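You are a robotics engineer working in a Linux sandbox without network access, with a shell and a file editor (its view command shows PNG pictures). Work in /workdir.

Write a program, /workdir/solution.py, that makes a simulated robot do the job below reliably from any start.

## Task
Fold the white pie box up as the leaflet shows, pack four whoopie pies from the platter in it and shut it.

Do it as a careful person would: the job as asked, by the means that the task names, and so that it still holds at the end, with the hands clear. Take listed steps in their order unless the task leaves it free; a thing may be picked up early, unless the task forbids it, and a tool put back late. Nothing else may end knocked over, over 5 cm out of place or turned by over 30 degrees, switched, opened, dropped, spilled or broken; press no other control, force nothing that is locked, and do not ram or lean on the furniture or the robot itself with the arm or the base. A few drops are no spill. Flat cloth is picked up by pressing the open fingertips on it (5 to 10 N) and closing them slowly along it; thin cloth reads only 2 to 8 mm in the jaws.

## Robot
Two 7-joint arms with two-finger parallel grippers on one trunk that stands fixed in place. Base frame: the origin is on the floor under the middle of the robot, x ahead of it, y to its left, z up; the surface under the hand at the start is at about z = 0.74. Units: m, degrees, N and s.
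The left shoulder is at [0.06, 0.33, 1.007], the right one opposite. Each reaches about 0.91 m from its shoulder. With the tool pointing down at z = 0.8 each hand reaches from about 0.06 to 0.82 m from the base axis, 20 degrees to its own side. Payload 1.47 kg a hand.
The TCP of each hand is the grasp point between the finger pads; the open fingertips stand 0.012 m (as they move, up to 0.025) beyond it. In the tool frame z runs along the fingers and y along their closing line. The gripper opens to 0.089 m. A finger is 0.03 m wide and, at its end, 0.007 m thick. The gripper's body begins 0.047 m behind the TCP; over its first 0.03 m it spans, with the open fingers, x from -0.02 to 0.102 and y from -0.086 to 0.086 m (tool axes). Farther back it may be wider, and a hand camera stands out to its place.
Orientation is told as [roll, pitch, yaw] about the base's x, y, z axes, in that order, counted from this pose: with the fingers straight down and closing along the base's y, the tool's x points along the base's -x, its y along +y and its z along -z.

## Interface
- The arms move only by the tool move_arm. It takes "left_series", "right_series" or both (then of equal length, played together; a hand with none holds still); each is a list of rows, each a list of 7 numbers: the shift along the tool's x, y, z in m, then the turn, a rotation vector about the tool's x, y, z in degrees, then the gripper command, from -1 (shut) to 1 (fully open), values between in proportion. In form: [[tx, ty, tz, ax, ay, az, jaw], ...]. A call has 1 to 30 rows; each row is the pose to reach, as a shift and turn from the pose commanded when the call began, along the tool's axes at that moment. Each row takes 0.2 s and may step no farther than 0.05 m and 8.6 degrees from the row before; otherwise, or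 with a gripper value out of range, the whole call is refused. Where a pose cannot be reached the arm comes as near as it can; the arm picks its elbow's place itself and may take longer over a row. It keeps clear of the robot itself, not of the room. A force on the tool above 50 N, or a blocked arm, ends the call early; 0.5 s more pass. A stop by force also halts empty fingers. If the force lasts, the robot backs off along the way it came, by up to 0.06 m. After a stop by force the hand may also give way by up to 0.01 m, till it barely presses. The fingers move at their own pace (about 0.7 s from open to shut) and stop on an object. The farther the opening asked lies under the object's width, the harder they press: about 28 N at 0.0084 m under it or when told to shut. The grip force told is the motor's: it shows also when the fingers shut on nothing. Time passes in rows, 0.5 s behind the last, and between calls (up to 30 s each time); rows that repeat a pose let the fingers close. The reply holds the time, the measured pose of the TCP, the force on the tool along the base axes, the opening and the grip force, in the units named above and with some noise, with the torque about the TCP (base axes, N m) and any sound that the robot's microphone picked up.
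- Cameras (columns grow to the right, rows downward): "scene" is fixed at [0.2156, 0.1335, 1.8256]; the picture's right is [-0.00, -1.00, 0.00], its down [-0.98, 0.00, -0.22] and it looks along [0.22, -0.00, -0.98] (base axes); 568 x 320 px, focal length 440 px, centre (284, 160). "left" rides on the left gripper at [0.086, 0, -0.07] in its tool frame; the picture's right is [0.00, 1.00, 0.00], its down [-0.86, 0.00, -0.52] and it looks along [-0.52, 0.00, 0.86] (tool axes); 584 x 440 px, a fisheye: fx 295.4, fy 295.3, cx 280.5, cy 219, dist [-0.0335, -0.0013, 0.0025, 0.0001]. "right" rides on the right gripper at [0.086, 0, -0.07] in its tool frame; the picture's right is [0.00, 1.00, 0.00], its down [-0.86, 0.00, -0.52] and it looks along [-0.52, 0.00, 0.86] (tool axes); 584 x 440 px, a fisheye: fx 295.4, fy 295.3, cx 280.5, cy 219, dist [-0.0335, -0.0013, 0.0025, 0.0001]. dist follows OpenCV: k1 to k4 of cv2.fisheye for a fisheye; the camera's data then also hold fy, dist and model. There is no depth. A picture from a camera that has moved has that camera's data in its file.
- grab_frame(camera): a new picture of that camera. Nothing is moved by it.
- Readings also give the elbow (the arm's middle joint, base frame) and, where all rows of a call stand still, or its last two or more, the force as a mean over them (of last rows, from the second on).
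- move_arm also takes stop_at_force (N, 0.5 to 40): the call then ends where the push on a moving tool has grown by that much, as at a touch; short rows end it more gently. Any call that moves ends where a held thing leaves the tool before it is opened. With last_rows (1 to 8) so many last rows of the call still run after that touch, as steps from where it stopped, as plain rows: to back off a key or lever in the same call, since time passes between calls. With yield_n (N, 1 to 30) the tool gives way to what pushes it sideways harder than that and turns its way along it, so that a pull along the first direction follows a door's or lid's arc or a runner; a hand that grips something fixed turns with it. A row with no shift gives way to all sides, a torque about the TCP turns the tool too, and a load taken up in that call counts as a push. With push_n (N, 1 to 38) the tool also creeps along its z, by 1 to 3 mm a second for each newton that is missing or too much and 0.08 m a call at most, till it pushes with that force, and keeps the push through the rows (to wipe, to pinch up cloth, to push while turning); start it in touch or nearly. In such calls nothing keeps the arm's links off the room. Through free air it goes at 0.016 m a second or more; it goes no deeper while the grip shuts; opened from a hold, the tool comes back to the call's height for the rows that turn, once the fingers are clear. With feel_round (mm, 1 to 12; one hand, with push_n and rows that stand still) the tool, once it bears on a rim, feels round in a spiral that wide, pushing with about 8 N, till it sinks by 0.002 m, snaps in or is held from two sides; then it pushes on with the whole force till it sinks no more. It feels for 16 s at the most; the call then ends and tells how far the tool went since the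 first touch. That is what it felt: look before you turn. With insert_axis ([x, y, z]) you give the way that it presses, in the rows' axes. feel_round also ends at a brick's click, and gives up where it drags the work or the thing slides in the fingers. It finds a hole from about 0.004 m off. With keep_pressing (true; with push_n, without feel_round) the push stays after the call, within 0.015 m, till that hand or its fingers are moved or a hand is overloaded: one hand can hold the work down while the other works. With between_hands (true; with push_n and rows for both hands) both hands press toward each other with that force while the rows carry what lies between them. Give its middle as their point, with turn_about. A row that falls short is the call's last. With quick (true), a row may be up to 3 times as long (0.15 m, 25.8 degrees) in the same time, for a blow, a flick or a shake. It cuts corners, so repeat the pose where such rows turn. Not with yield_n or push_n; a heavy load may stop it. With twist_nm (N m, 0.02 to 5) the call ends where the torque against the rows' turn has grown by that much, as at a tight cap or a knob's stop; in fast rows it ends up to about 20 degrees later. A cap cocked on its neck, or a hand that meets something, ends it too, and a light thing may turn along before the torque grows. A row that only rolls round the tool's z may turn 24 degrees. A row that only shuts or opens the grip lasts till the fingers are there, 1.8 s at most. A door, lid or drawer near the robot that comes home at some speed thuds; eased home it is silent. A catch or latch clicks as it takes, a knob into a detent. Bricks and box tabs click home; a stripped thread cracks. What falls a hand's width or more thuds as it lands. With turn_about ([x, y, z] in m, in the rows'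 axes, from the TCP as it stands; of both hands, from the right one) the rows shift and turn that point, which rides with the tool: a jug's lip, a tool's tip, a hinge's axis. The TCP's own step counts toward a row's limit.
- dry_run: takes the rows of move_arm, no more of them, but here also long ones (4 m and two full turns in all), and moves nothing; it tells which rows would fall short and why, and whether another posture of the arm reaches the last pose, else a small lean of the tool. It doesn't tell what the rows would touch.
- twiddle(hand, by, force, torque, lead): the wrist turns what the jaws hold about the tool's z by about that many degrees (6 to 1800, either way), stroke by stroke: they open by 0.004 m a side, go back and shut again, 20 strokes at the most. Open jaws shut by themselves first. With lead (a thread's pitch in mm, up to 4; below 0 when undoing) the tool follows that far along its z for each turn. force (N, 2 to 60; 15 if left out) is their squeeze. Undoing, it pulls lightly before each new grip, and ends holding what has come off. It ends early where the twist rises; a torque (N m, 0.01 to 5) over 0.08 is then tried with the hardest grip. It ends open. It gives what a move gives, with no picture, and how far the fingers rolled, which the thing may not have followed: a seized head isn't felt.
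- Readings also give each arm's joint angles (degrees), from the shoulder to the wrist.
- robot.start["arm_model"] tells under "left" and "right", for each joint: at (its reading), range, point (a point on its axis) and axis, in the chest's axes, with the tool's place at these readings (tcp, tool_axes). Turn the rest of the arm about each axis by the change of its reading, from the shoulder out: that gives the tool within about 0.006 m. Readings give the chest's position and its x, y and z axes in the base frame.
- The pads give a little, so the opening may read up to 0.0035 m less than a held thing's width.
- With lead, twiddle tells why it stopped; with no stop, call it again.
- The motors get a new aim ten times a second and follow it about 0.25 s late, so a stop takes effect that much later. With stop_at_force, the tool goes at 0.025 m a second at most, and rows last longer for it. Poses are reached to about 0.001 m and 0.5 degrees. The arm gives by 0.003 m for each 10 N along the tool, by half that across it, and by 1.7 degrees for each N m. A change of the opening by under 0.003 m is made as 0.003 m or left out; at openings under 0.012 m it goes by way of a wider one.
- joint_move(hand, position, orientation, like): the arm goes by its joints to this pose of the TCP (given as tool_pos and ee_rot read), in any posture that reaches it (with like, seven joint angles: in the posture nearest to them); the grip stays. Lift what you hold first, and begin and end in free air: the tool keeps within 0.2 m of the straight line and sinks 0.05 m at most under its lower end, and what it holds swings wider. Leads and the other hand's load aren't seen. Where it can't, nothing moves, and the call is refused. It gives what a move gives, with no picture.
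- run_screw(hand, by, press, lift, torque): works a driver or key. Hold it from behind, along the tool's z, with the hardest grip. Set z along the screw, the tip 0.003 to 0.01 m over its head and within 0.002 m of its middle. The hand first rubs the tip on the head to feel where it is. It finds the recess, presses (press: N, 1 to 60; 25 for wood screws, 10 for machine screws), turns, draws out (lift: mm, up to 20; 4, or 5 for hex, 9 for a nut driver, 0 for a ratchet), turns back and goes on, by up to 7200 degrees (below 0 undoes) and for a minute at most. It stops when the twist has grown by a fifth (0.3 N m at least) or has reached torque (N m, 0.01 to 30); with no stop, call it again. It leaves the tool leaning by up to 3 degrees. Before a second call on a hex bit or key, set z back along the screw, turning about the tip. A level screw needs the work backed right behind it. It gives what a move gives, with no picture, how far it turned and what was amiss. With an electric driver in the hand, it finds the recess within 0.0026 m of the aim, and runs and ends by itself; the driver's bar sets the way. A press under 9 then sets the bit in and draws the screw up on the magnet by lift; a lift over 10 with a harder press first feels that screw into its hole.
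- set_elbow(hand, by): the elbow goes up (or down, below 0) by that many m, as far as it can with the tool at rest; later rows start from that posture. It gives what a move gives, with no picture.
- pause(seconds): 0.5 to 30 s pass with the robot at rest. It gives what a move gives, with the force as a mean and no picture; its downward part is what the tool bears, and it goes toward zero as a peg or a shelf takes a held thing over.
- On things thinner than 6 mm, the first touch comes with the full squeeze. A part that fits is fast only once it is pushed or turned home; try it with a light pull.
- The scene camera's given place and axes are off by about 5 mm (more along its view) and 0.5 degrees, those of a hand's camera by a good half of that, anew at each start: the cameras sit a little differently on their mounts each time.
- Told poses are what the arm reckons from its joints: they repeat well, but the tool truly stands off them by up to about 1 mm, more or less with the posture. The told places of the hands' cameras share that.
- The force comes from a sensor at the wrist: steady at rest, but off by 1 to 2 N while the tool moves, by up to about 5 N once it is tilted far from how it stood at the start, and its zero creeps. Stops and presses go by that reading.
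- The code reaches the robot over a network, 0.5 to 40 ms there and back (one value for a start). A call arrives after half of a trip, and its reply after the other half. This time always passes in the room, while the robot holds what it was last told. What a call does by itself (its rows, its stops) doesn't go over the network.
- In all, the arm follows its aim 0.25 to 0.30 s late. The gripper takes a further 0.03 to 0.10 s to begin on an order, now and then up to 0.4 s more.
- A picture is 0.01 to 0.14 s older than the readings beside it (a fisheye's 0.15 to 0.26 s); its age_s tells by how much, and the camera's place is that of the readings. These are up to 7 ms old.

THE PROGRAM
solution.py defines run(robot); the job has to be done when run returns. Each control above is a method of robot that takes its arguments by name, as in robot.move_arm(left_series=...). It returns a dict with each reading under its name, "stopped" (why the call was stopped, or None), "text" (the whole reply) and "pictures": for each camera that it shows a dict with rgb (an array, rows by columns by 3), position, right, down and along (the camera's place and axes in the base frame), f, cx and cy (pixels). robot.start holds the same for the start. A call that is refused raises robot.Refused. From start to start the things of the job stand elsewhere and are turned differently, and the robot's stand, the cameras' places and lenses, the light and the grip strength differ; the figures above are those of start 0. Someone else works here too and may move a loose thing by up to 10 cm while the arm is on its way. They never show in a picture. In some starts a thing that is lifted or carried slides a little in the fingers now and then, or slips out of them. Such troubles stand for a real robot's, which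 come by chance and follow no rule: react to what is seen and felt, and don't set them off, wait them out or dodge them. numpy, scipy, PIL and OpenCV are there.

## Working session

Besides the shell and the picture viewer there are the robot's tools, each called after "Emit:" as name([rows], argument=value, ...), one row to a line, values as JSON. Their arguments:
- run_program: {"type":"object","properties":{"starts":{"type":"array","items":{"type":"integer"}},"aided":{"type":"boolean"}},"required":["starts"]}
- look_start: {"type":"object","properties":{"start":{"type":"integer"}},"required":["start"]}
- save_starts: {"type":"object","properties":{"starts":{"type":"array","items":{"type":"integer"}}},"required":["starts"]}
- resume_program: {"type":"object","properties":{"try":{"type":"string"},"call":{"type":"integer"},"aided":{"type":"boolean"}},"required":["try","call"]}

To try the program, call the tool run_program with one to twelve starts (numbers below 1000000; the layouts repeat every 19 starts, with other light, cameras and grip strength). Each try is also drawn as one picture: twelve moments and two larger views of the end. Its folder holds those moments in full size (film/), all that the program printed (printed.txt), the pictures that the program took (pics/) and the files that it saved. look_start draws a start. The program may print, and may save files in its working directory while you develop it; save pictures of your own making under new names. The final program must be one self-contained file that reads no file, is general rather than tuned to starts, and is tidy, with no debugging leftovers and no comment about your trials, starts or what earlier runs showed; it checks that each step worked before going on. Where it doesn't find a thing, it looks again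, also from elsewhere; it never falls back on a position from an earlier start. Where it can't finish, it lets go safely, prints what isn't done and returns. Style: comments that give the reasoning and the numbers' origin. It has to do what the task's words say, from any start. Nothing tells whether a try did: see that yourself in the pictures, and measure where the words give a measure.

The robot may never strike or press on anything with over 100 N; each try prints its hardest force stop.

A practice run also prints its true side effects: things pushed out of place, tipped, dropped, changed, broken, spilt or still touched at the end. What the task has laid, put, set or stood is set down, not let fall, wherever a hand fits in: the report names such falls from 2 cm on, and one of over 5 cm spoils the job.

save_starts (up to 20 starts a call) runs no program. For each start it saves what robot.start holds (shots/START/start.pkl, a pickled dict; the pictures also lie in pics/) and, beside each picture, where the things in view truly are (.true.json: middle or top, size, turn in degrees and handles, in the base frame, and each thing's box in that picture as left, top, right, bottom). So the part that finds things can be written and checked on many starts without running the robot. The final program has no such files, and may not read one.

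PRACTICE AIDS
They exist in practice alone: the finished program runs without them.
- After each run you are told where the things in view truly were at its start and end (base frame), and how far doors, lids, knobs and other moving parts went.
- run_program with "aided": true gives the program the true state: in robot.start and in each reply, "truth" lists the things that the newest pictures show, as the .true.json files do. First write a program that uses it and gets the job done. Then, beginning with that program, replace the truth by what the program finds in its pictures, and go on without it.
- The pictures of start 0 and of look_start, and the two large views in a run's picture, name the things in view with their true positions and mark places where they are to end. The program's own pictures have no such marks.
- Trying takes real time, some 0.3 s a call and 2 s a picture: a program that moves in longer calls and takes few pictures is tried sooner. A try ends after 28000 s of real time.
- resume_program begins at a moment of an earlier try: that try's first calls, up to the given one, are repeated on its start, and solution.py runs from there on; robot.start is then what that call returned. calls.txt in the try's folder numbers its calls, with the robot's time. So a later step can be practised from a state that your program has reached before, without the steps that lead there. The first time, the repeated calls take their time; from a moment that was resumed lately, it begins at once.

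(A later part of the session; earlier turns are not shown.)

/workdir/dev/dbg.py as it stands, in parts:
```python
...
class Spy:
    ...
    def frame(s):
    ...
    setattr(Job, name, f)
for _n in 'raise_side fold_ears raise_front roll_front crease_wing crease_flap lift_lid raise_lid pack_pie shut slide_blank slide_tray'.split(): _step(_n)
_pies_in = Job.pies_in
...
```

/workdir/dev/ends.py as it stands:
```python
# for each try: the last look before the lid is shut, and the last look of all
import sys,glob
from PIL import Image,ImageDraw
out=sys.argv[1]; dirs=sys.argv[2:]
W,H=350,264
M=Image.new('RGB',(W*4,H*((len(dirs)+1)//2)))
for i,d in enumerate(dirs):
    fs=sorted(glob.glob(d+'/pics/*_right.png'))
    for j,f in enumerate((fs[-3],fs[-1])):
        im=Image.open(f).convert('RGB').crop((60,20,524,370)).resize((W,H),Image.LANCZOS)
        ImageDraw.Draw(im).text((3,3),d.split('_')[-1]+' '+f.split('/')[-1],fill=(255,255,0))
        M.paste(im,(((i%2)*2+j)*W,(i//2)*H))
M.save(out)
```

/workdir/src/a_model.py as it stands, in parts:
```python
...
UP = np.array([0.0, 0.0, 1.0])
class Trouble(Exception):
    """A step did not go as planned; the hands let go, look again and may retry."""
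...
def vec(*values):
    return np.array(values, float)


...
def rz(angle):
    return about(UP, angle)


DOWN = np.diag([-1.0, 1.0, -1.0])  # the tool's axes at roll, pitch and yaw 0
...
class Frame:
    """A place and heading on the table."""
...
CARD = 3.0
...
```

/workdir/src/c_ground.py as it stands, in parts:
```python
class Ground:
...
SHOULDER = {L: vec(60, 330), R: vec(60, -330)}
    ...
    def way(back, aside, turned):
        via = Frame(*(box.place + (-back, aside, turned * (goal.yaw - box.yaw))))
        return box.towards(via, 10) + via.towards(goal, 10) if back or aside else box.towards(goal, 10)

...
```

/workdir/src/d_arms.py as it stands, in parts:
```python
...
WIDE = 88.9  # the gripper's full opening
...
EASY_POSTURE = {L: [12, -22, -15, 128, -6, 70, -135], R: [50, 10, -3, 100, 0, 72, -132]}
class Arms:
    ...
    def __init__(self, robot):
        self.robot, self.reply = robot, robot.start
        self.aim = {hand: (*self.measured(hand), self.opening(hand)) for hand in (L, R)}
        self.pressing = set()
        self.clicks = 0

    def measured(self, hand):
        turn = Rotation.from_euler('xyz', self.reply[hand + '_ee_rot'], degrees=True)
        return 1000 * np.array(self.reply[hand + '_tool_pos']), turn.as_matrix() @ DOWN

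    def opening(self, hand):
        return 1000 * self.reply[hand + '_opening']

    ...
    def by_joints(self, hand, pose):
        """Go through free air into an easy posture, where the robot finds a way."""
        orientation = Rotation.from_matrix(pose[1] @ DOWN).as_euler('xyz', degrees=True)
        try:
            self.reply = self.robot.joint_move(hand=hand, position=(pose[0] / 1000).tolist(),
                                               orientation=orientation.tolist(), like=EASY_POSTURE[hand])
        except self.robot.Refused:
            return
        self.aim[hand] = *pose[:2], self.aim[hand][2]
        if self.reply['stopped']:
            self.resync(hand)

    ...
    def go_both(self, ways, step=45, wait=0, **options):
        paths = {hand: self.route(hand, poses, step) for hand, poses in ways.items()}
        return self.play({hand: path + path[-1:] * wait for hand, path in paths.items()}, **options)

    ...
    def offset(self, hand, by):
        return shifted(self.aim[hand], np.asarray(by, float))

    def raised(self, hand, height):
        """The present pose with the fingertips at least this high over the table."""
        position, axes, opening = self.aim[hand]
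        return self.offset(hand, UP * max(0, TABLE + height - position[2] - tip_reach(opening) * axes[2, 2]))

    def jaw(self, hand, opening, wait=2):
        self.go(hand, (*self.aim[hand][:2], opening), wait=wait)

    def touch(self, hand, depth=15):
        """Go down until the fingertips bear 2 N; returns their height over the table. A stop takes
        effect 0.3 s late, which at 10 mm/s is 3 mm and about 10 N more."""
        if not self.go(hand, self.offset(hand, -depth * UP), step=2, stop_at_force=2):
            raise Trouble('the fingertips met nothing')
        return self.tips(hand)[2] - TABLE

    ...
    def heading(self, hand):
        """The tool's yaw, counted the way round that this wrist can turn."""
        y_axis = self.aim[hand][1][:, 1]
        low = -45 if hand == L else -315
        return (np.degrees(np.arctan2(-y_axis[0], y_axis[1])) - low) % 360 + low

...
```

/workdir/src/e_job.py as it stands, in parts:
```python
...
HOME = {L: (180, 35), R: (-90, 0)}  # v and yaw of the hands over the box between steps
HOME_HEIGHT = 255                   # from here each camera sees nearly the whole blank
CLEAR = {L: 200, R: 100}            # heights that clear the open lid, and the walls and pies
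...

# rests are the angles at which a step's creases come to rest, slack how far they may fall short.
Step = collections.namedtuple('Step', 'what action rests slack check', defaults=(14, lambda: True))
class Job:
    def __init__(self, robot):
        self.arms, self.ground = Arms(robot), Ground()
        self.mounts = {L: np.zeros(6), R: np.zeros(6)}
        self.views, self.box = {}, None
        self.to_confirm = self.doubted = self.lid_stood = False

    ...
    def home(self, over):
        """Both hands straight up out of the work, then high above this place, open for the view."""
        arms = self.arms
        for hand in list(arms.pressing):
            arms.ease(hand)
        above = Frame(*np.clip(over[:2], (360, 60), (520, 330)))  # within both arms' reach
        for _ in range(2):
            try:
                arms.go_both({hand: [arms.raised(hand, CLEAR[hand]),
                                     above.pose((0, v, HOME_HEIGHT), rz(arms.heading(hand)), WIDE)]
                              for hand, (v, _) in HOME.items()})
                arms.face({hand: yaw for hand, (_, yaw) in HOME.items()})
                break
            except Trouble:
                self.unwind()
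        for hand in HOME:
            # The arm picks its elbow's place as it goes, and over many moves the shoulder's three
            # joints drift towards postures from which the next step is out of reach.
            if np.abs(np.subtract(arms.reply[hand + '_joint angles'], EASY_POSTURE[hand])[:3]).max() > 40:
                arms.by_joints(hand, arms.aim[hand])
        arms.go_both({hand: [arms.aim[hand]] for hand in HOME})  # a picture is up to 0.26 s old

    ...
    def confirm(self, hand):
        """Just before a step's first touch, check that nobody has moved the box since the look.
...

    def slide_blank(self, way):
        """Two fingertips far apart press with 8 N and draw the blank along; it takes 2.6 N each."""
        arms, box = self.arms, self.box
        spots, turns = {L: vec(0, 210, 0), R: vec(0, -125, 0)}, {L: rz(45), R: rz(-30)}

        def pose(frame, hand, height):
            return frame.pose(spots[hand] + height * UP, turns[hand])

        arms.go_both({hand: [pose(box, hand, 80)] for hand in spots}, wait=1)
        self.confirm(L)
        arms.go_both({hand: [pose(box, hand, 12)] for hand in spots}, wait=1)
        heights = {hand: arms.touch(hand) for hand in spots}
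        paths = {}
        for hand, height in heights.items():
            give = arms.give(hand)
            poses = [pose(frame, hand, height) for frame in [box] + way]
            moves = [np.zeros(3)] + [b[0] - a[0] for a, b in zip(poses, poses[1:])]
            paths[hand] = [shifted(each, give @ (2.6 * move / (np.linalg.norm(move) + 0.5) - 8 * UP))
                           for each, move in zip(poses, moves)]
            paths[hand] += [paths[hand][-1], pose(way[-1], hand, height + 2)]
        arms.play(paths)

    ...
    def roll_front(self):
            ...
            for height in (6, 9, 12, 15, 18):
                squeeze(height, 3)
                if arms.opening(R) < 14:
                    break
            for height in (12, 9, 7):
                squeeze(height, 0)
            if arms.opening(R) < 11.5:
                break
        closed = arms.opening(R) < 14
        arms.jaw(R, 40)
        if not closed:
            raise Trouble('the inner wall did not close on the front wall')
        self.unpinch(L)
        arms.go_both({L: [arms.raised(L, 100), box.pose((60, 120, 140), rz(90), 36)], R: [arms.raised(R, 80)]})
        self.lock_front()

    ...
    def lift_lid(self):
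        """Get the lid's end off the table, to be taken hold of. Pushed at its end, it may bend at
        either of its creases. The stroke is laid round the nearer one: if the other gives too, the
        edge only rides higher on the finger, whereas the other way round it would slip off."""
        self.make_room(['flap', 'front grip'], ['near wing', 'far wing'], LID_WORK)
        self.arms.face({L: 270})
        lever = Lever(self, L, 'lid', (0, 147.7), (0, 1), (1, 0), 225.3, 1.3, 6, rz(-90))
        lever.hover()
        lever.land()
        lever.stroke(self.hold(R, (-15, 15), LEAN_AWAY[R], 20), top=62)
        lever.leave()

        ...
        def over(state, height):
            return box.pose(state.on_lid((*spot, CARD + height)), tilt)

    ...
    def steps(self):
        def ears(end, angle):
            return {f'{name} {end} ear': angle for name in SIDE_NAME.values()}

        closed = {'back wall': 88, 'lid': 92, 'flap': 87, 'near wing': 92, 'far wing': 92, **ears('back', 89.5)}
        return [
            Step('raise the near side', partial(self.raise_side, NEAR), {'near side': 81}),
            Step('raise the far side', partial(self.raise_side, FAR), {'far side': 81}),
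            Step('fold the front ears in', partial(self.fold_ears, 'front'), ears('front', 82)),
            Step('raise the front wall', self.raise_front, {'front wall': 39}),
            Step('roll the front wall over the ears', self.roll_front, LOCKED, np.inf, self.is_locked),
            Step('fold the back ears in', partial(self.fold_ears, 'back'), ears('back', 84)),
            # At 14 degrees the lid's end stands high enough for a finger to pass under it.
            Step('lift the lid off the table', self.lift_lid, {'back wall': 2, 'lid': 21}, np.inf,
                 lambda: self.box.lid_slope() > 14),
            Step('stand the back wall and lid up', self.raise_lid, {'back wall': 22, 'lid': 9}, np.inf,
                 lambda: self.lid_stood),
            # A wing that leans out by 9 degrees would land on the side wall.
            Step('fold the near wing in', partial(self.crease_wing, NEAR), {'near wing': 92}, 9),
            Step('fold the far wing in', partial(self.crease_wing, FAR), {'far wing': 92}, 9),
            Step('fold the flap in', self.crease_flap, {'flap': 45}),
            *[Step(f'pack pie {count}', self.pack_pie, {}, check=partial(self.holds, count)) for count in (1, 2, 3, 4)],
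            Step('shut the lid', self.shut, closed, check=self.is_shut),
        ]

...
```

```bash
cd /workdir; python dev/ends.py /tmp/ends060.png runs/060_start53 runs/060_start54 runs/060_start55; grep -h confirm runs/060_start5[345]/log.txt | awk '{printf "%s ", $0; if (NR%4==0) print ""}'
```

```text
   confirm q 1.00 [ 0.5 -0.8  0.1]    confirm q 0.98 [ 2.5  0.5 -0.1]    confirm q 1.00 [-1.1 -0.5 -0.1]    confirm q 1.00 [-2.4  2.2  0.1] 
   confirm q 0.97 [-0.  -1.6 -0.2]    confirm q 0.99 [-0.5 -0.7  0.1]    confirm q 0.98 [-1.2 -3.  -0.1]    confirm q 0.98 [-0.1 -4.3  0. ] 
   confirm q 0.88 [-1.6 -1.9 -0.2]    confirm q 1.00 [ 1.6 -1.6 -0.1]    confirm q 1.00 [-0.7  2.9  0.2]    confirm q 0.98 [-1.3 -0.3 -0.5] 
   confirm q 1.00 [-2.7  1.9 -0.4]    confirm q 0.91 [-1.1 -1.7 -0.1]    confirm q 1.00 [ 0.9 -0.9  0.1]    confirm q 1.00 [ 1.6 -0.3  0.1] 
   confirm q 0.99 [0.8 2.1 0. ]    confirm q 0.99 [ 1.1 -1.2 -0.1]    confirm q 1.00 [-1.3  0.6  0.3]    confirm q 0.81 [-0.7  0.   0.1] 
   confirm q 0.98 [1.3 0.1 0.1]    confirm q 1.00 [ 1.3 -1.7  0.4]    confirm q 0.96 [ 2.   1.8 -0.1]    confirm q 0.92 [1.2 2.  0.3] 
   confirm q 0.90 [ 0.8 -2.7  0. ]    confirm q 0.82 [1.5 0.5 0.3]    confirm q 1.00 [-0.2  1.3  0.3]    confirm q 0.63 [-0.5  0.5  0.2] 
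   confirm q 1.00 [-0.6 -0.6 -0.5]    confirm q 1.00 [-1.7  0.7 -0.3]    confirm q 0.84 [ 0.2  0.7 -0.1]    confirm q 1.00 [ 1.9 -0.4  0.2] 
   confirm q 0.96 [ 3.4  0.4 -0. ]    confirm q 0.91 [1.  1.7 0.3]    confirm q 0.96 [-1.2  0.8 -0.1]    confirm q 0.89 [-2.7  2.3  0.2] 
   confirm q 0.81 [-1.5 -0.5 -0. ]    confirm q 0.51 [-0.8 -1.3 -0.1]    confirm q 0.97 [ 1.3  0.2 -0. ]    confirm q 0.99 [2.  2.  0.2] 
   confirm q 0.85 [-0.5 -1.2 -0.1]    confirm q 0.99 [ 3.  -1.9  0.2]    confirm q 1.00 [1.2 3.1 0.3]    confirm q 0.98 [-1.8 -1.  -0.6] 
   confirm q 1.00 [ 0.3  3.  -0.1]    confirm q 0.80 [ 0.2 -1.3 -0.2] 
```

```bash
cd /workdir; cp -r src dev/src_060; python - <<'E'
import sys; sys.path.insert(0,'dev'); from sub import *
sub(D,"""        self.robot, self.reply = robot, robot.start
""","""        self.robot, self.reply = robot, robot.start
        self.error = {L: np.zeros(3), R: np.zeros(3)}  # how far a hand's told place is known to be off
""")
sub(D,"""        return 1000 * np.array(self.reply[hand + '_tool_pos']), turn.as_matrix() @ DOWN
""","""        return 1000 * np.array(self.reply[hand + '_tool_pos']) - self.error[hand], turn.as_matrix() @ DOWN

    def correct(self, hand, error):
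        self.error[hand] = self.error[hand] + error
        self.aim[hand] = self.offset(hand, -error)
""")
sub(D,"""        orientation = Rotation.from_matrix(pose[1] @ DOWN).as_euler('xyz', degrees=True)
        try:
            self.reply = self.robot.joint_move(hand=hand, position=(pose[0] / 1000).tolist(),
                                               orientation=orientation.tolist(), like=EASY_POSTURE[hand])
""","""        position = (pose[0] + self.error[hand]) / 1000
        orientation = Rotation.from_matrix(pose[1] @ DOWN).as_euler('xyz', degrees=True)
        try:
            self.reply = self.robot.joint_move(hand=hand, position=position.tolist(),
                                               orientation=orientation.tolist(), like=EASY_POSTURE[hand])
""")
sub(J,"""        arms, box = self.arms, self.box
        spots, turns = {L: vec(0, 210, 0), R: vec(0, -125, 0)}, {L: rz(45), R: rz(-30)}

        def pose(frame, hand, height):
            return frame.pose(spots[hand] + height * UP, turns[hand])

        arms.go_both({hand: [pose(box, hand, 80)] for hand in spots}, wait=1)
        self.confirm(L)
        arms.go_both({hand: [pose(box, hand, 12)] for hand in spots}, wait=1)
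        heights = {hand: arms.touch(hand) for hand in spots}
        paths = {}
        for hand, height in heights.items():
            give = arms.give(hand)
            poses = [pose(frame, hand, height) for frame in [box] + way]
""","""        arms, paths = self.arms, {}
        for hand, height in self.touch_blank().items():
            give = arms.give(hand)
            poses = [on_blank(frame, hand, height) for frame in [self.box] + way]
""")
sub(J,"""            paths[hand] += [paths[hand][-1], pose(way[-1], hand, height + 2)]
""","""            paths[hand] += [paths[hand][-1], on_blank(way[-1], hand, height + 2)]
""")
sub(J,"""    def slide_blank(self, way):
        \"\"\"Two fingertips far apart press with 8 N and draw the blank along; it takes 2.6 N each.\"\"\"
""","""    def touch_blank(self):
        \"\"\"Set both hands' fingertips on the blank, and return the heights at which they meet it.\"\"\"
        arms = self.arms
        arms.go_both({hand: [on_blank(self.box, hand, 80)] for hand in (L, R)}, wait=1)
        self.confirm(L)
        arms.go_both({hand: [on_blank(self.box, hand, 14)] for hand in (L, R)}, wait=1)
        return {hand: arms.touch(hand, 18) for hand in (L, R)}

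    def gauge(self):
        \"\"\"A hand's told height can be off by as much as the card is thick, so measure it on the card.\"\"\"
        heights = self.touch_blank()
        if max(abs(height - CARD) for height in heights.values()) > 7:
            raise Trouble('the fingertips met something other than the flat blank')
        for hand, height in heights.items():
            self.arms.correct(hand, (height - CARD) * UP)
        self.gauged = True

    def slide_blank(self, way):
        \"\"\"The fingertips press with 8 N and draw the blank along; it takes 2.6 N each.\"\"\"
""")
sub(J,"""# rests are the angles""","""
def on_blank(frame, hand, height):
    \"\"\"The hand's pose at one of two spots far apart on the blank: on its lid and on its front wall.\"\"\"
    v, yaw = (210, 45) if hand == L else (-125, -30)
    return frame.pose((0, v, height), rz(yaw))


# rests are the angles""")
sub(J,"self.to_confirm = self.doubted = self.lid_stood = False","self.to_confirm = self.doubted = self.gauged = self.lid_stood = False")
sub(J,"""        return [
            Step('raise the near side'""","""        return [
            Step('feel for the blank', self.gauge, {}, check=lambda: self.gauged),
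            Step('raise the near side'""")
sub(J,"""        closed = arms.opening(R) < 14
        arms.jaw(R, 40)
""","""        closed = arms.opening(R) < 14
        arms.jaw(R, WIDE)  # should the roll spring open again, it must not jam between the fingers
""")
sub(J,"""        above = Frame(*np.clip(over[:2], (360, 60), (520, 330)))  # within both arms' reach
        for _ in range(2):
            try:
                arms.go_both({hand: [arms.raised(hand, CLEAR[hand]),
                                     above.pose((0, v, HOME_HEIGHT), rz(arms.heading(hand)), WIDE)]
                              for hand, (v, _) in HOME.items()})
""","""
        def above(hand):
            away = np.clip(over[:2], (360, 60), (520, 330)) + (0, HOME[hand][0]) - SHOULDER[hand]
            spot = SHOULDER[hand] + away * min(1, 650 / np.linalg.norm(away))  # an arm's reach this high up
            return Frame(*spot, arms.heading(hand)).pose((0, 0, HOME_HEIGHT), opening=WIDE)

        for _ in range(2):
            try:
                arms.go_both({hand: [arms.raised(hand, CLEAR[hand]), above(hand)] for hand in HOME})
""")
sub(J,"LEAN_AWAY[R], 20), top=62)","LEAN_AWAY[R], 20), top=69)")
E
cat dev/x6.py; cat dev/x0.py; cat dev/arm.py
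```

```text
def run(robot):
    s, job = begin(robot, {'near back ear': 84, 'far back ear': 83}, M39)
    try:
        for step in job.steps()[6:]: job.carry_out(step)
    except Exception: log(traceback.format_exc())
    log('END', s.n, job.arms.reply['time_s'], s.folds())

# ---- experiment base: resume with the box from the truth
def begin(robot, folds, mounts=None):
    robot.start.setdefault('arm_model', ARM)
    s = Spy(robot); job = Job(s); s.job = job
    if mounts: job.mounts = {L: vec(*mounts[0]), R: vec(*mounts[1])}
    job.views = {h: job.view(h) for h in (L, R)}
    job.box = Box(*s.frame()).folded({**LOCKED, **folds}); job.arms.clicks = 2
    job.ground.add(list(job.views.values()), job.box)
    return s, job
def dry(job, hand, poses, tag=''):
    a = job.arms
    r = a.robot.r.dry_run(**{hand + '_series': [a.row(hand, p) for p in poses]})
    log('DRY', tag, r['text'][:500].replace('\n', ' | '))
M39 = ([4, -2.5, 1.4, -.3, 0, -.5], [-.5, -1.2, -2.4, .2, -.2, -.5])
ARM = {'left': {'at': [40.29, -10.61, -12.79, 118.04, -2.45, 72.35, -151.55], 'range': [[-175.0, 175.0], [-116.0, 118.0], [-175.0, 175.0], [-3.0, 181.0], [-175.0, 175.0], [-95.0, 178.0], [-175.0, 175.0]], 'point': [[0.06, 0.33, 0.0], [0.06, 0.33, 0.0], [0.0188, 0.3649, 0.288], [0.0647, 0.3412, 0.2974], [0.3739, 0.1774, 0.2672], [0.3739, 0.1774, 0.2672], [0.4407, 0.1412, 0.1702]], 'axis': [[0.0, 0.0, -1.0], [0.6467, 0.7628, 0.0], [0.1405, -0.1191, -0.9829], [0.4647, 0.8845, -0.0408], [-0.8376, 0.4541, 0.3036], [0.4766, 0.8791, 0.0], [0.0003, -0.0002, 1.0]], 'slides': [False, False, False, False, False, False, False], 'tcp': [0.4406, 0.1412, 0.0204], 'tool_axes': [[-1.0, 0.0001, 0.0003], [0.0001, 1.0, 0.0002], [-0.0003, 0.0002, -1.0]]}, 'right': {'at': [86.04, -22.23, -51.32, 115.42, -17.53, 79.31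, -139.7], 'range': [[-175.0, 175.0], [-116.0, 118.0], [-175.0, 175.0], [-3.0, 181.0], [-175.0, 175.0], [-95.0, 178.0], [-175.0, 175.0]], 'point': [[0.06, -0.33, 0.0], [0.06, -0.33, 0.0], [0.0523, -0.4406, 0.2712], [0.0953, -0.4131, 0.2836], [0.3779, -0.2048, 0.2933], [0.3779, -0.2048, 0.2933], [0.4361, -0.1557, 0.1965]], 'axis': [[0.0, 0.0, 1.0], [-0.9976, 0.0691, 0.0], [-0.0261, -0.3774, 0.9257], [-0.5735, 0.7641, 0.2953], [0.7508, 0.6345, -0.1839], [-0.6456, 0.7637, -0.0008], [0.0018, 0.0005, -1.0]], 'slides': [False, False, False, False, False, False, False], 'tcp': [0.4364, -0.1556, 0.0467], 'tool_axes': [[-1.0, 0.0015, -0.0018], [0.0015, 1.0, 0.0005], [0.0018, 0.0005, -1.0]]}}
```

View /tmp/ends060.png

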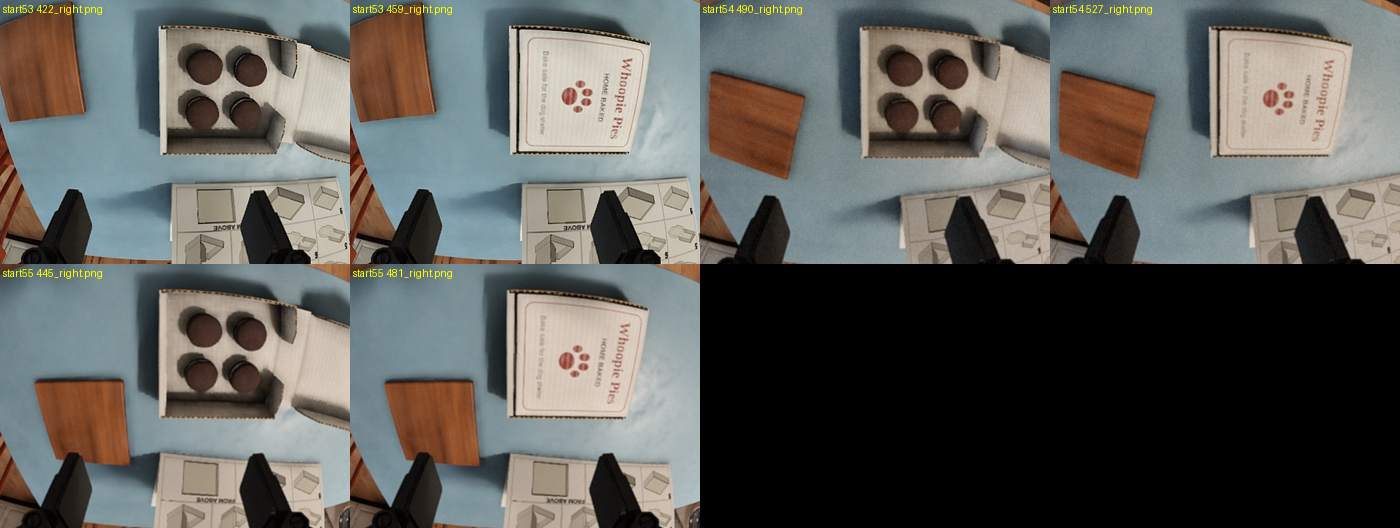

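```bash
cd /workdir; sed -i 's/job.steps()\[6:\]/job.steps()[7:]/' dev/x6.py; sed -i "s/'raise_side fold_ears/'gauge raise_side fold_ears/" dev/dbg.py; awk 'length>120' src/*.py; cat src/*.py dev/dbg.py > solution.py; python -c "import solution"
```

```text
(no output)
```

Emit:
run_program(starts=[52,56,57,58,59,60], aided=true)

```text
start 52: the program ran to its end; ended at 690 s after 423 calls; force stops 0; side effects: none; picture: runs/061_start52/film.png
truly, at the start (base frame, m): white pie box middle [0.448, 0.243, 0.741], turned 27.0 degrees; whoopie pie middle [0.497, -0.177, 0.766], turned 54.0 degrees; white pie box inside top [0.447, 0.244, 0.743], turned 27.0 degrees; whoopie pie middle [0.46, -0.093, 0.766], turned -156.0 degrees; whoopie pie middle [0.381, -0.128, 0.766], turned -86.0 degrees; whoopie pie middle [0.418, -0.212, 0.766], turned -16.0 degrees; white pie box right side middle [0.553, 0.296, 0.741], turned to 0.0 degrees (shut 90.0, open 0.0); white pie box front wall middle [0.503, 0.134, 0.741], turned to -0.0 degrees (shut 90.0, open 0.0); white pie box back wall middle [0.393, 0.352, 0.741], turned to -0.0 degrees (shut 90.0, open 0.0); white pie box left side middle [0.343, 0.19, 0.741], turned to 0.0 degrees (shut 90.0, open 0.0); white pie box wall top middle [0.516, 0.108, 0.741], turned to -0.0 degrees (shut 90.0, open 0.0); white pie box right front ear middle [0.608, 0.186, 0.741], turned to -0.0 degrees (shut 90.0, open 0.0); white pie box right back ear middle [0.498, 0.404, 0.741], turned to 0.0 degrees (shut 90.0, open 0.0); white pie box inner wall middle [0.529, 0.082, 0.741], turned to 0.0 degrees (shut 90.0, open 0.0); white pie box left front ear middle [0.399, 0.081, 0.741], turned to -0.0 degrees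 (shut 90.0, open 0.0); platter middle [0.439, -0.153, 0.746], turned -156.0 degrees
truly, at the end (base frame, m): white pie box middle [0.423, 0.126, 0.741], turned -1.0 degrees; white pie box inside top [0.423, 0.127, 0.743], turned -1.0 degrees; white pie box wall top middle [0.422, 0.032, 0.793], turned to 84.7 degrees (shut 90.0, open 0.0); white pie box lid middle [0.423, 0.133, 0.792], turned to 92.6 degrees (shut 90.0, open 0.0); white pie box lid flap middle [0.422, 0.04, 0.771], turned to 87.1 degrees (shut 90.0, open 0.0); white pie box inner wall middle [0.422, 0.036, 0.768], turned to 94.5 degrees (shut 90.0, open 0.0); white pie box front wall middle [0.422, 0.029, 0.767], turned to 89.5 degrees (shut 90.0, open 0.0); white pie box left front ear middle [0.359, 0.033, 0.767], turned to 89.6 degrees (shut 90.0, open 0.0); white pie box back wall middle [0.424, 0.223, 0.767], turned to 87.5 degrees (shut 90.0, open 0.0); white pie box left back ear middle [0.361, 0.22, 0.767], turned to 89.6 degrees (shut 90.0, open 0.0); white pie box right lid wing middle [0.509, 0.128, 0.772], turned to 92.5 degrees (shut 90.0, open 0.0); white pie box left lid wing middle [0.336, 0.13, 0.772], turned to 91.9 degrees (shut 90.0, open 0.0); white pie box right side middle [0.514, 0.125, 0.767], turned to 89.3 degrees (shut 90.0, open 0.0); white pie box left side middle [0.331, 0.127, 0.767], turned to 89.3 degrees (shut 90.0, open 0.0); platter middle [0.439, -0.153, 0.746], turned -156.0 degrees; leaflet middle [0.767, 0.241, 0.873], turned -93.0 degrees
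truly, parts that move: white pie box right side turns from 90 (shut) to 0 (open) degrees: 0 at the start, 0 to 141.7 on the way, 89.3 at the end; white pie box front wall turns from 90 (shut) to 0 (open) degrees: -0 at the start, -0 to 90.5 on the way, 89.5 at the end; white pie box back wall turns from 90 (shut) to 0 (open) degrees: -0 at the start, -0.2 to 90.5 on the way, 87.5 at the end; white pie box left side turns from 90 (shut) to 0 (open) degrees: 0 at the start, 0 to 142.4 on the way, 89.3 at the end; white pie box wall top turns from 90 (shut) to 0 (open) degrees: -0 at the start, -0 to 97.1 on the way, 84.7 at the end; white pie box right front ear turns from 90 (shut) to 0 (open) degrees: -0 at the start, -14.7 to 143.7 on the way, 89.6 at the end; white pie box right back ear turns from 90 (shut) to 0 (open) degrees: 0 at the start, -14.7 to 149.5 on the way, 89.6 at the end; white pie box inner wall turns from 90 (shut) to 0 (open) degrees: 0 at the start, 0 to 109.4 on the way, 94.5 at the end

start 56: the program ran to its end; ended at 685 s after 431 calls; force stops 0; side effects: none; picture: runs/061_start56/film.png
truly, at the start (base frame, m): white pie box middle [0.373, 0.286, 0.741], turned -17.0 degrees; whoopie pie middle [0.406, -0.194, 0.766], turned -11.0 degrees; white pie box inside top [0.374, 0.287, 0.743], turned -17.0 degrees; whoopie pie middle [0.437, -0.072, 0.766], turned -151.0 degrees; whoopie pie middle [0.482, -0.152, 0.766], turned 59.0 degrees; whoopie pie middle [0.362, -0.114, 0.766], turned -81.0 degrees; platter middle [0.422, -0.133, 0.746], turned -151.0 degrees; white pie box right front ear middle [0.45, 0.134, 0.741], turned to -0.0 degrees (shut 90.0, open 0.0); white pie box front wall middle [0.338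, 0.169, 0.741], turned to -0.0 degrees (shut 90.0, open 0.0); white pie box right side middle [0.486, 0.252, 0.741], turned to 0.0 degrees (shut 90.0, open 0.0); white pie box wall top middle [0.329, 0.141, 0.741], turned to -0.0 degrees (shut 90.0, open 0.0); white pie box inner wall middle [0.321, 0.114, 0.741], turned to 0.0 degrees (shut 90.0, open 0.0); white pie box left front ear middle [0.226, 0.203, 0.741], turned to -0.0 degrees (shut 90.0, open 0.0); white pie box right back ear middle [0.521, 0.368, 0.741], turned to 0.0 degrees (shut 90.0, open 0.0); leaflet middle [0.734, 0.229, 0.873], turned -75.0 degrees; white pie box left side middle [0.261, 0.32, 0.741], turned to 0.0 degrees (shut 90.0, open 0.0)
truly, at the end (base frame, m): white pie box middle [0.404, 0.167, 0.741], turned -1.0 degrees; white pie box inside top [0.404, 0.169, 0.743], turned -1.0 degrees; white pie box wall top middle [0.404, 0.074, 0.793], turned to 83.6 degrees (shut 90.0, open 0.0); white pie box lid middle [0.404, 0.174, 0.792], turned to 92.6 degrees (shut 90.0, open 0.0); white pie box lid flap middle [0.404, 0.082, 0.771], turned to 87.1 degrees (shut 90.0, open 0.0); white pie box inner wall middle [0.404, 0.077, 0.768], turned to 95.6 degrees (shut 90.0, open 0.0); white pie box front wall middle [0.403, 0.07, 0.767], turned to 89.5 degrees (shut 90.0, open 0.0); white pie box left front ear middle [0.341, 0.074, 0.767], turned to 89.6 degrees (shut 90.0, open 0.0); white pie box back wall middle [0.405, 0.265, 0.767], turned to 87.5 degrees (shut 90.0, open 0.0); white pie box left back ear middle [0.342, 0.261, 0.767], turned to 89.6 degrees (shut 90.0, open 0.0); white pie box right lid wing middle [0.491, 0.17, 0.772], turned to 91.8 degrees (shut 90.0, open 0.0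); white pie box left lid wing middle [0.318, 0.172, 0.772], turned to 92.2 degrees (shut 90.0, open 0.0); white pie box right side middle [0.496, 0.166, 0.767], turned to 89.3 degrees (shut 90.0, open 0.0); white pie box left side middle [0.313, 0.168, 0.767], turned to 89.3 degrees (shut 90.0, open 0.0); platter middle [0.422, -0.133, 0.746], turned -151.0 degrees; leaflet middle [0.734, 0.229, 0.873], turned -75.0 degrees
truly, parts that move: white pie box right front ear turns from 90 (shut) to 0 (open) degrees: -0 at the start, -14.9 to 140 on the way, 89.6 at the end; white pie box front wall turns from 90 (shut) to 0 (open) degrees: -0 at the start, -0 to 90.6 on the way, 89.5 at the end; white pie box right side turns from 90 (shut) to 0 (open) degrees: 0 at the start, 0 to 141.8 on the way, 89.3 at the end; white pie box wall top turns from 90 (shut) to 0 (open) degrees: -0 at the start, -0 to 97.2 on the way, 83.6 at the end; white pie box inner wall turns from 90 (shut) to 0 (open) degrees: 0 at the start, 0 to 109.6 on the way, 95.6 at the end; white pie box left front ear turns from 90 (shut) to 0 (open) degrees: -0 at the start, -14.2 to 149.5 on the way, 89.6 at the end; white pie box right back ear turns from 90 (shut) to 0 (open) degrees: 0 at the start, -14.9 to 147.3 on the way, 89.7 at the end; white pie box left side turns from 90 (shut) to 0 (open) degrees: 0 at the start, 0 to 141.4 on the way, 89.3 at the end

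start 57: the program ran to its end; ended at 668 s after 413 calls; force stops 0; side effects: none; picture: runs/061_start57/film.png
truly, at the start (base frame, m): white pie box middle [0.443, 0.244, 0.741], turned -5.0 degrees; whoopie pie middle [0.549, -0.105, 0.766], turned 172.0 degrees; white pie box inside top [0.443, 0.246, 0.743], turned -5.0 degrees; whoopie pie middle [0.598, -0.183, 0.766], turned 102.0 degrees; whoopie pie middle [0.476, -0.151, 0.766], turned -118.0 degrees; whoopie pie middle [0.525, -0.229, 0.766], turned 32.0 degrees; platter middle [0.537, -0.167, 0.746], turned 32.0 degrees; white pie box wall top middle [0.428, 0.093, 0.741], turned to -0.0 degrees (shut 90.0, open 0.0); white pie box front wall middle [0.431, 0.122, 0.741], turned to -0.0 degrees (shut 90.0, open 0.0); white pie box inner wall middle [0.426, 0.065, 0.741], turned to 0.0 degrees (shut 90.0, open 0.0); white pie box left front ear middle [0.315, 0.133, 0.741], turned to -0.0 degrees (shut 90.0, open 0.0); white pie box left side middle [0.326, 0.255, 0.741], turned to 0.0 degrees (shut 90.0, open 0.0); white pie box right front ear middle [0.548, 0.111, 0.741], turned to -0.0 degrees (shut 90.0, open 0.0); white pie box right side middle [0.559, 0.233, 0.741], turned to 0.0 degrees (shut 90.0, open 0.0); white pie box back wall middle [0.454, 0.366, 0.741], turned to -0.0 degrees (shut 90.0, open 0.0); white pie box left back ear middle [0.338, 0.376, 0.741], turned to 0.0 degrees (shut 90.0, open 0.0)
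truly, at the end (base frame, m): white pie box middle [0.423, 0.127, 0.741], turned -1.0 degrees; white pie box inside top [0.423, 0.129, 0.743], turned -1.0 degrees; white pie box wall top middle [0.422, 0.034, 0.793], turned to 84.5 degrees (shut 90.0, open 0.0); white pie box lid middle [0.423, 0.134, 0.792], turned to 92.8 degrees (shut 90.0, open 0.0); white pie box lid flap middle [0.422, 0.042, 0.77], turned to 86.9 degrees (shut 90.0, open 0.0); white pie box inner wall middle [0.422, 0.037, 0.768], turned to 94.6 degrees (shut 90.0, open 0.0); white pie box front wall middle [0.422, 0.03, 0.767], turned to 89.5 degrees (shut 90.0, open 0.0); white pie box left front ear middle [0.36, 0.034, 0.767], turned to 89.6 degrees (shut 90.0, open 0.0); white pie box back wall middle [0.425, 0.225, 0.767], turned to 87.6 degrees (shut 90.0, open 0.0); white pie box left back ear middle [0.361, 0.221, 0.767], turned to 89.6 degrees (shut 90.0, open 0.0); white pie box right lid wing middle [0.51, 0.13, 0.772], turned to 92.0 degrees (shut 90.0, open 0.0); white pie box left lid wing middle [0.337, 0.132, 0.772], turned to 92.2 degrees (shut 90.0, open 0.0); white pie box right side middle [0.515, 0.126, 0.767], turned to 89.3 degrees (shut 90.0, open 0.0); white pie box left side middle [0.332, 0.128, 0.767], turned to 89.3 degrees (shut 90.0, open 0.0); platter middle [0.537, -0.167, 0.746], turned 32.0 degrees; leaflet middle [0.745, 0.223, 0.873], turned -92.0 degrees
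truly, parts that move: white pie box wall top turns from 90 (shut) to 0 (open) degrees: -0 at the start, -0 to 97.1 on the way, 84.5 at the end; white pie box front wall turns from 90 (shut) to 0 (open) degrees: -0 at the start, -0 to 90.5 on the way, 89.5 at the end; white pie box inner wall turns from 90 (shut) to 0 (open) degrees: 0 at the start, 0 to 109.3 on the way, 94.6 at the end; white pie box left front ear turns from 90 (shut) to 0 (open) degrees: -0 at the start, -15 to 144.3 on the way, 89.6 at the end; white pie box left side turns from 90 (shut) to 0 (open) degrees: 0 at the start, 0 to 141.8 on the way, 89.3 at the end; white pie box right front ear turns from 90 (shut) to 0 (open) degrees: -0 at the start, -14.6 to 142.2 on the way, 89.6 at the end; white pie box right side turns from 90 (shut) to 0 (open) degrees: 0 at the start, 0 to 141.6 on the way, 89.3 at the end; white pie box back wall turns from 90 (shut) to 0 (open) degrees: -0 at the start, -0.3 to 90.5 on the way, 87.6 at the end

start 58: the program ran to its end; ended at 688 s after 422 calls; force stops 0; side effects: none; picture: runs/061_start58/film.png
truly, at the start (base frame, m): white pie box middle [0.485, 0.202, 0.741], turned 11.0 degrees; whoopie pie middle [0.522, -0.111, 0.766], turned -160.0 degrees; white pie box inside top [0.485, 0.204, 0.743], turned 11.0 degrees; whoopie pie middle [0.559, -0.232, 0.766], turned 60.0 degrees; whoopie pie middle [0.479, -0.186, 0.766], turned -90.0 degrees; whoopie pie middle [0.602, -0.157, 0.766], turned 130.0 degrees; platter middle [0.541, -0.171, 0.746], turned 60.0 degrees; white pie box left side middle [0.37, 0.181, 0.741], turned to 0.0 degrees (shut 90.0, open 0.0); white pie box left front ear middle [0.392, 0.06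, 0.741], turned to -0.0 degrees (shut 90.0, open 0.0); white pie box front wall middle [0.507, 0.082, 0.741], turned to -0.0 degrees (shut 90.0, open 0.0); white pie box left back ear middle [0.347, 0.3, 0.741], turned to 0.0 degrees (shut 90.0, open 0.0); white pie box back wall middle [0.462, 0.322, 0.741], turned to -0.0 degrees (shut 90.0, open 0.0); white pie box inner wall middle [0.518, 0.026, 0.741], turned to 0.0 degrees (shut 90.0, open 0.0); white pie box wall top middle [0.513, 0.054, 0.741], turned to -0.0 degrees (shut 90.0, open 0.0); white pie box right side middle [0.6, 0.224, 0.741], turned to 0.0 degrees (shut 90.0, open 0.0); white pie box right front ear middle [0.622, 0.104, 0.741], turned to -0.0 degrees (shut 90.0, open 0.0)
truly, at the end (base frame, m): white pie box middle [0.424, 0.126, 0.741], turned 0.0 degrees; white pie box inside top [0.424, 0.128, 0.743], turned 0.0 degrees; white pie box wall top middle [0.423, 0.032, 0.793], turned to 83.8 degrees (shut 90.0, open 0.0); white pie box lid middle [0.424, 0.133, 0.792], turned to 92.5 degrees (shut 90.0, open 0.0); white pie box lid flap middle [0.424, 0.041, 0.771], turned to 87.2 degrees (shut 90.0, open 0.0); white pie box inner wall middle [0.423, 0.036, 0.768], turned to 95.3 degrees (shut 90.0, open 0.0); white pie box front wall middle [0.423, 0.029, 0.767], turned to 89.5 degrees (shut 90.0, open 0.0); white pie box left front ear middle [0.361, 0.033, 0.767], turned to 89.6 degrees (shut 90.0, open 0.0); white pie box back wall middle [0.425, 0.224, 0.767], turned to 87.5 degrees (shut 90.0, open 0.0); white pie box left back ear middle [0.361, 0.22, 0.767], turned to 89.6 degrees (shut 90.0, open 0.0); white pie box right lid wing middle [0.51, 0.129, 0.772], turned to 93.0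 degrees (shut 90.0, open 0.0); white pie box left lid wing middle [0.338, 0.13, 0.772], turned to 91.5 degrees (shut 90.0, open 0.0); white pie box right side middle [0.516, 0.125, 0.767], turned to 89.3 degrees (shut 90.0, open 0.0); white pie box left side middle [0.332, 0.126, 0.767], turned to 89.3 degrees (shut 90.0, open 0.0); platter middle [0.541, -0.171, 0.746], turned 60.0 degrees; leaflet middle [0.744, 0.265, 0.873], turned -83.0 degrees
truly, parts that move: white pie box left side turns from 90 (shut) to 0 (open) degrees: 0 at the start, 0 to 141.8 on the way, 89.3 at the end; white pie box left front ear turns from 90 (shut) to 0 (open) degrees: -0 at the start, -14.9 to 145.9 on the way, 89.6 at the end; white pie box front wall turns from 90 (shut) to 0 (open) degrees: -0 at the start, -0 to 90.5 on the way, 89.5 at the end; white pie box left back ear turns from 90 (shut) to 0 (open) degrees: 0 at the start, -14.9 to 150.5 on the way, 89.6 at the end; white pie box back wall turns from 90 (shut) to 0 (open) degrees: -0 at the start, -0.3 to 90.5 on the way, 87.5 at the end; white pie box inner wall turns from 90 (shut) to 0 (open) degrees: 0 at the start, 0 to 109.2 on the way, 95.3 at the end; white pie box wall top turns from 90 (shut) to 0 (open) degrees: -0 at the start, -0 to 97.1 on the way, 83.8 at the end; white pie box right side turns from 90 (shut) to 0 (open) degrees: 0 at the start, 0 to 141.4 on the way, 89.3 at the end

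start 59: the program ran to its end; ended at 691 s after 420 calls; force stops 0; side effects: none; picture: runs/061_start59/film.png
truly, at the start (base frame, m): white pie box middle [0.391, 0.222, 0.741], turned 20.0 degrees; whoopie pie middle [0.46, -0.125, 0.766], turned -58.0 degrees; white pie box inside top [0.391, 0.224, 0.743], turned 20.0 degrees; whoopie pie middle [0.583, -0.15, 0.766], turned 82.0 degrees; whoopie pie middle [0.505, -0.198, 0.766], turned 12.0 degrees; whoopie pie middle [0.538, -0.077, 0.766], turned 152.0 degrees; platter middle [0.522, -0.137, 0.746], turned -58.0 degrees; white pie box front wall middle [0.433, 0.107, 0.741], turned to -0.0 degrees (shut 90.0, open 0.0); white pie box right side middle [0.502, 0.262, 0.741], turned to 0.0 degrees (shut 90.0, open 0.0); white pie box wall top middle [0.442, 0.08, 0.741], turned to -0.0 degrees (shut 90.0, open 0.0); white pie box right front ear middle [0.543, 0.147, 0.741], turned to -0.0 degrees (shut 90.0, open 0.0); white pie box left side middle [0.281, 0.183, 0.741], turned to 0.0 degrees (shut 90.0, open 0.0); white pie box inner wall middle [0.452, 0.053, 0.741], turned to 0.0 degrees (shut 90.0, open 0.0); white pie box back wall middle [0.35, 0.337, 0.741], turned to -0.0 degrees (shut 90.0, open 0.0); white pie box left front ear middle [0.323, 0.067, 0.741], turned to -0.0 degrees (shut 90.0, open 0.0); leaflet middle [0.687, 0.251, 0.873], turned -88.0 degrees
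truly, at the end (base frame, m): white pie box middle [0.403, 0.156, 0.741], turned -1.0 degrees; white pie box inside top [0.403, 0.158, 0.743], turned -1.0 degrees; white pie box wall top middle [0.401, 0.063, 0.793], turned to 85.5 degrees (shut 90.0, open 0.0); white pie box lid middle [0.403, 0.163, 0.792], turned to 92.6 degrees (shut 90.0, open 0.0); white pie box lid flap middle [0.402, 0.071, 0.771], turned to 87.1 degrees (shut 90.0, open 0.0); white pie box inner wall middle [0.402, 0.066, 0.768], turned to 93.6 degrees (shut 90.0, open 0.0); white pie box front wall middle [0.401, 0.059, 0.767], turned to 89.4 degrees (shut 90.0, open 0.0); white pie box left front ear middle [0.339, 0.063, 0.767], turned to 89.6 degrees (shut 90.0, open 0.0); white pie box back wall middle [0.404, 0.254, 0.767], turned to 87.5 degrees (shut 90.0, open 0.0); white pie box left back ear middle [0.34, 0.25, 0.767], turned to 89.6 degrees (shut 90.0, open 0.0); white pie box right lid wing middle [0.489, 0.159, 0.772], turned to 92.2 degrees (shut 90.0, open 0.0); white pie box left lid wing middle [0.316, 0.161, 0.772], turned to 92.3 degrees (shut 90.0, open 0.0); white pie box right side middle [0.494, 0.155, 0.767], turned to 89.3 degrees (shut 90.0, open 0.0); white pie box left side middle [0.311, 0.157, 0.767], turned to 89.3 degrees (shut 90.0, open 0.0); leaflet middle [0.687, 0.251, 0.873], turned -88.0 degrees; platter middle [0.522, -0.137, 0.746], turned -58.0 degrees
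truly, parts that move: white pie box front wall turns from 90 (shut) to 0 (open) degrees: -0 at the start, -0 to 90.5 on the way, 89.4 at the end; white pie box right side turns from 90 (shut) to 0 (open) degrees: 0 at the start, 0 to 141.1 on the way, 89.3 at the end; white pie box wall top turns from 90 (shut) to 0 (open) degrees: -0 at the start, -0 to 97.1 on the way, 85.5 at the end; white pie box right front ear turns from 90 (shut) to 0 (open) degrees: -0 at the start, -13.6 to 142.5 on the way, 89.6 at the end; white pie box left side turns from 90 (shut) to 0 (open) degrees: 0 at the start, 0 to 141.7 on the way, 89.3 at the end; white pie box inner wall turns from 90 (shut) to 0 (open) degrees: 0 at the start, 0 to 109.1 on the way, 93.6 at the end; white pie box back wall turns from 90 (shut) to 0 (open) degrees: -0 at the start, -0.1 to 90.5 on the way, 87.5 at the end; white pie box left front ear turns from 90 (shut) to 0 (open) degrees: -0 at the start, -14.8 to 146.2 on the way, 89.6 at the end

start 60: the program ran to its end; ended at 743 s after 456 calls; force stops 0; side effects: none; picture: runs/061_start60/film.png
truly, at the start (base frame, m): white pie box middle [0.388, 0.124, 0.741], turned -21.0 degrees; whoopie pie middle [0.467, -0.284, 0.766], turned 63.0 degrees; white pie box inside top [0.389, 0.126, 0.743], turned -21.0 degrees; whoopie pie middle [0.345, -0.255, 0.766], turned -77.0 degrees; whoopie pie middle [0.417, -0.208, 0.766], turned -147.0 degrees; whoopie pie middle [0.396, -0.332, 0.766], turned -7.0 degrees; white pie box right side middle [0.498, 0.083, 0.741], turned to 0.0 degrees (shut 90.0, open 0.0); white pie box right front ear middle [0.454, -0.032, 0.741], turned to -0.0 degrees (shut 90.0, open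 0.0); white pie box front wall middle [0.345, 0.01, 0.741], turned to -0.0 degrees (shut 90.0, open 0.0); white pie box wall top middle [0.335, -0.017, 0.741], turned to -0.0 degrees (shut 90.0, open 0.0); white pie box inner wall middle [0.325, -0.044, 0.741], turned to 0.0 degrees (shut 90.0, open 0.0); white pie box right back ear middle [0.541, 0.197, 0.741], turned to 0.0 degrees (shut 90.0, open 0.0); platter middle [0.406, -0.27, 0.746], turned -147.0 degrees; white pie box back wall middle [0.431, 0.239, 0.741], turned to -0.0 degrees (shut 90.0, open 0.0); white pie box left side middle [0.279, 0.165, 0.741], turned to 0.0 degrees (shut 90.0, open 0.0); white pie box left front ear middle [0.235, 0.051, 0.741], turned to -0.0 degrees (shut 90.0, open 0.0)
truly, at the end (base frame, m): white pie box middle [0.424, 0.127, 0.741], turned 0.0 degrees; white pie box inside top [0.424, 0.128, 0.743], turned 0.0 degrees; white pie box wall top middle [0.423, 0.033, 0.793], turned to 85.4 degrees (shut 90.0, open 0.0); white pie box lid middle [0.424, 0.134, 0.792], turned to 92.5 degrees (shut 90.0, open 0.0); white pie box lid flap middle [0.423, 0.042, 0.771], turned to 87.2 degrees (shut 90.0, open 0.0); white pie box inner wall middle [0.423, 0.037, 0.768], turned to 93.8 degrees (shut 90.0, open 0.0); white pie box front wall middle [0.423, 0.03, 0.767], turned to 89.5 degrees (shut 90.0, open 0.0); white pie box left front ear middle [0.361, 0.034, 0.767], turned to 89.6 degrees (shut 90.0, open 0.0); white pie box back wall middle [0.424, 0.224, 0.767], turned to 87.5 degrees (shut 90.0, open 0.0); white pie box left back ear middle [0.361, 0.221, 0.767], turned to 89.6 degrees (shut 90.0, open 0.0); white pie box right lid wing middle [0.51, 0.13, 0.772],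 turned to 93.1 degrees (shut 90.0, open 0.0); white pie box left lid wing middle [0.338, 0.131, 0.772], turned to 92.0 degrees (shut 90.0, open 0.0); white pie box right side middle [0.516, 0.126, 0.767], turned to 89.3 degrees (shut 90.0, open 0.0); white pie box left side middle [0.332, 0.127, 0.767], turned to 89.3 degrees (shut 90.0, open 0.0); leaflet middle [0.768, 0.185, 0.873], turned -94.0 degrees; platter middle [0.406, -0.27, 0.746], turned -147.0 degrees
truly, parts that move: white pie box right side turns from 90 (shut) to 0 (open) degrees: 0 at the start, 0 to 141.9 on the way, 89.3 at the end; white pie box right front ear turns from 90 (shut) to 0 (open) degrees: -0 at the start, -15.8 to 145.2 on the way, 89.6 at the end; white pie box front wall turns from 90 (shut) to 0 (open) degrees: -0 at the start, -0 to 90.6 on the way, 89.5 at the end; white pie box wall top turns from 90 (shut) to 0 (open) degrees: -0 at the start, -0 to 97 on the way, 85.4 at the end; white pie box inner wall turns from 90 (shut) to 0 (open) degrees: 0 at the start, 0 to 109.2 on the way, 93.8 at the end; white pie box right back ear turns from 90 (shut) to 0 (open) degrees: 0 at the start, -15.7 to 147.7 on the way, 89.6 at the end; white pie box back wall turns from 90 (shut) to 0 (open) degrees: -0 at the start, -0.1 to 90.5 on the way, 87.5 at the end; white pie box left side turns from 90 (shut) to 0 (open) degrees: 0 at the start, 0 to 141.4 on the way, 89.3 at the end
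```

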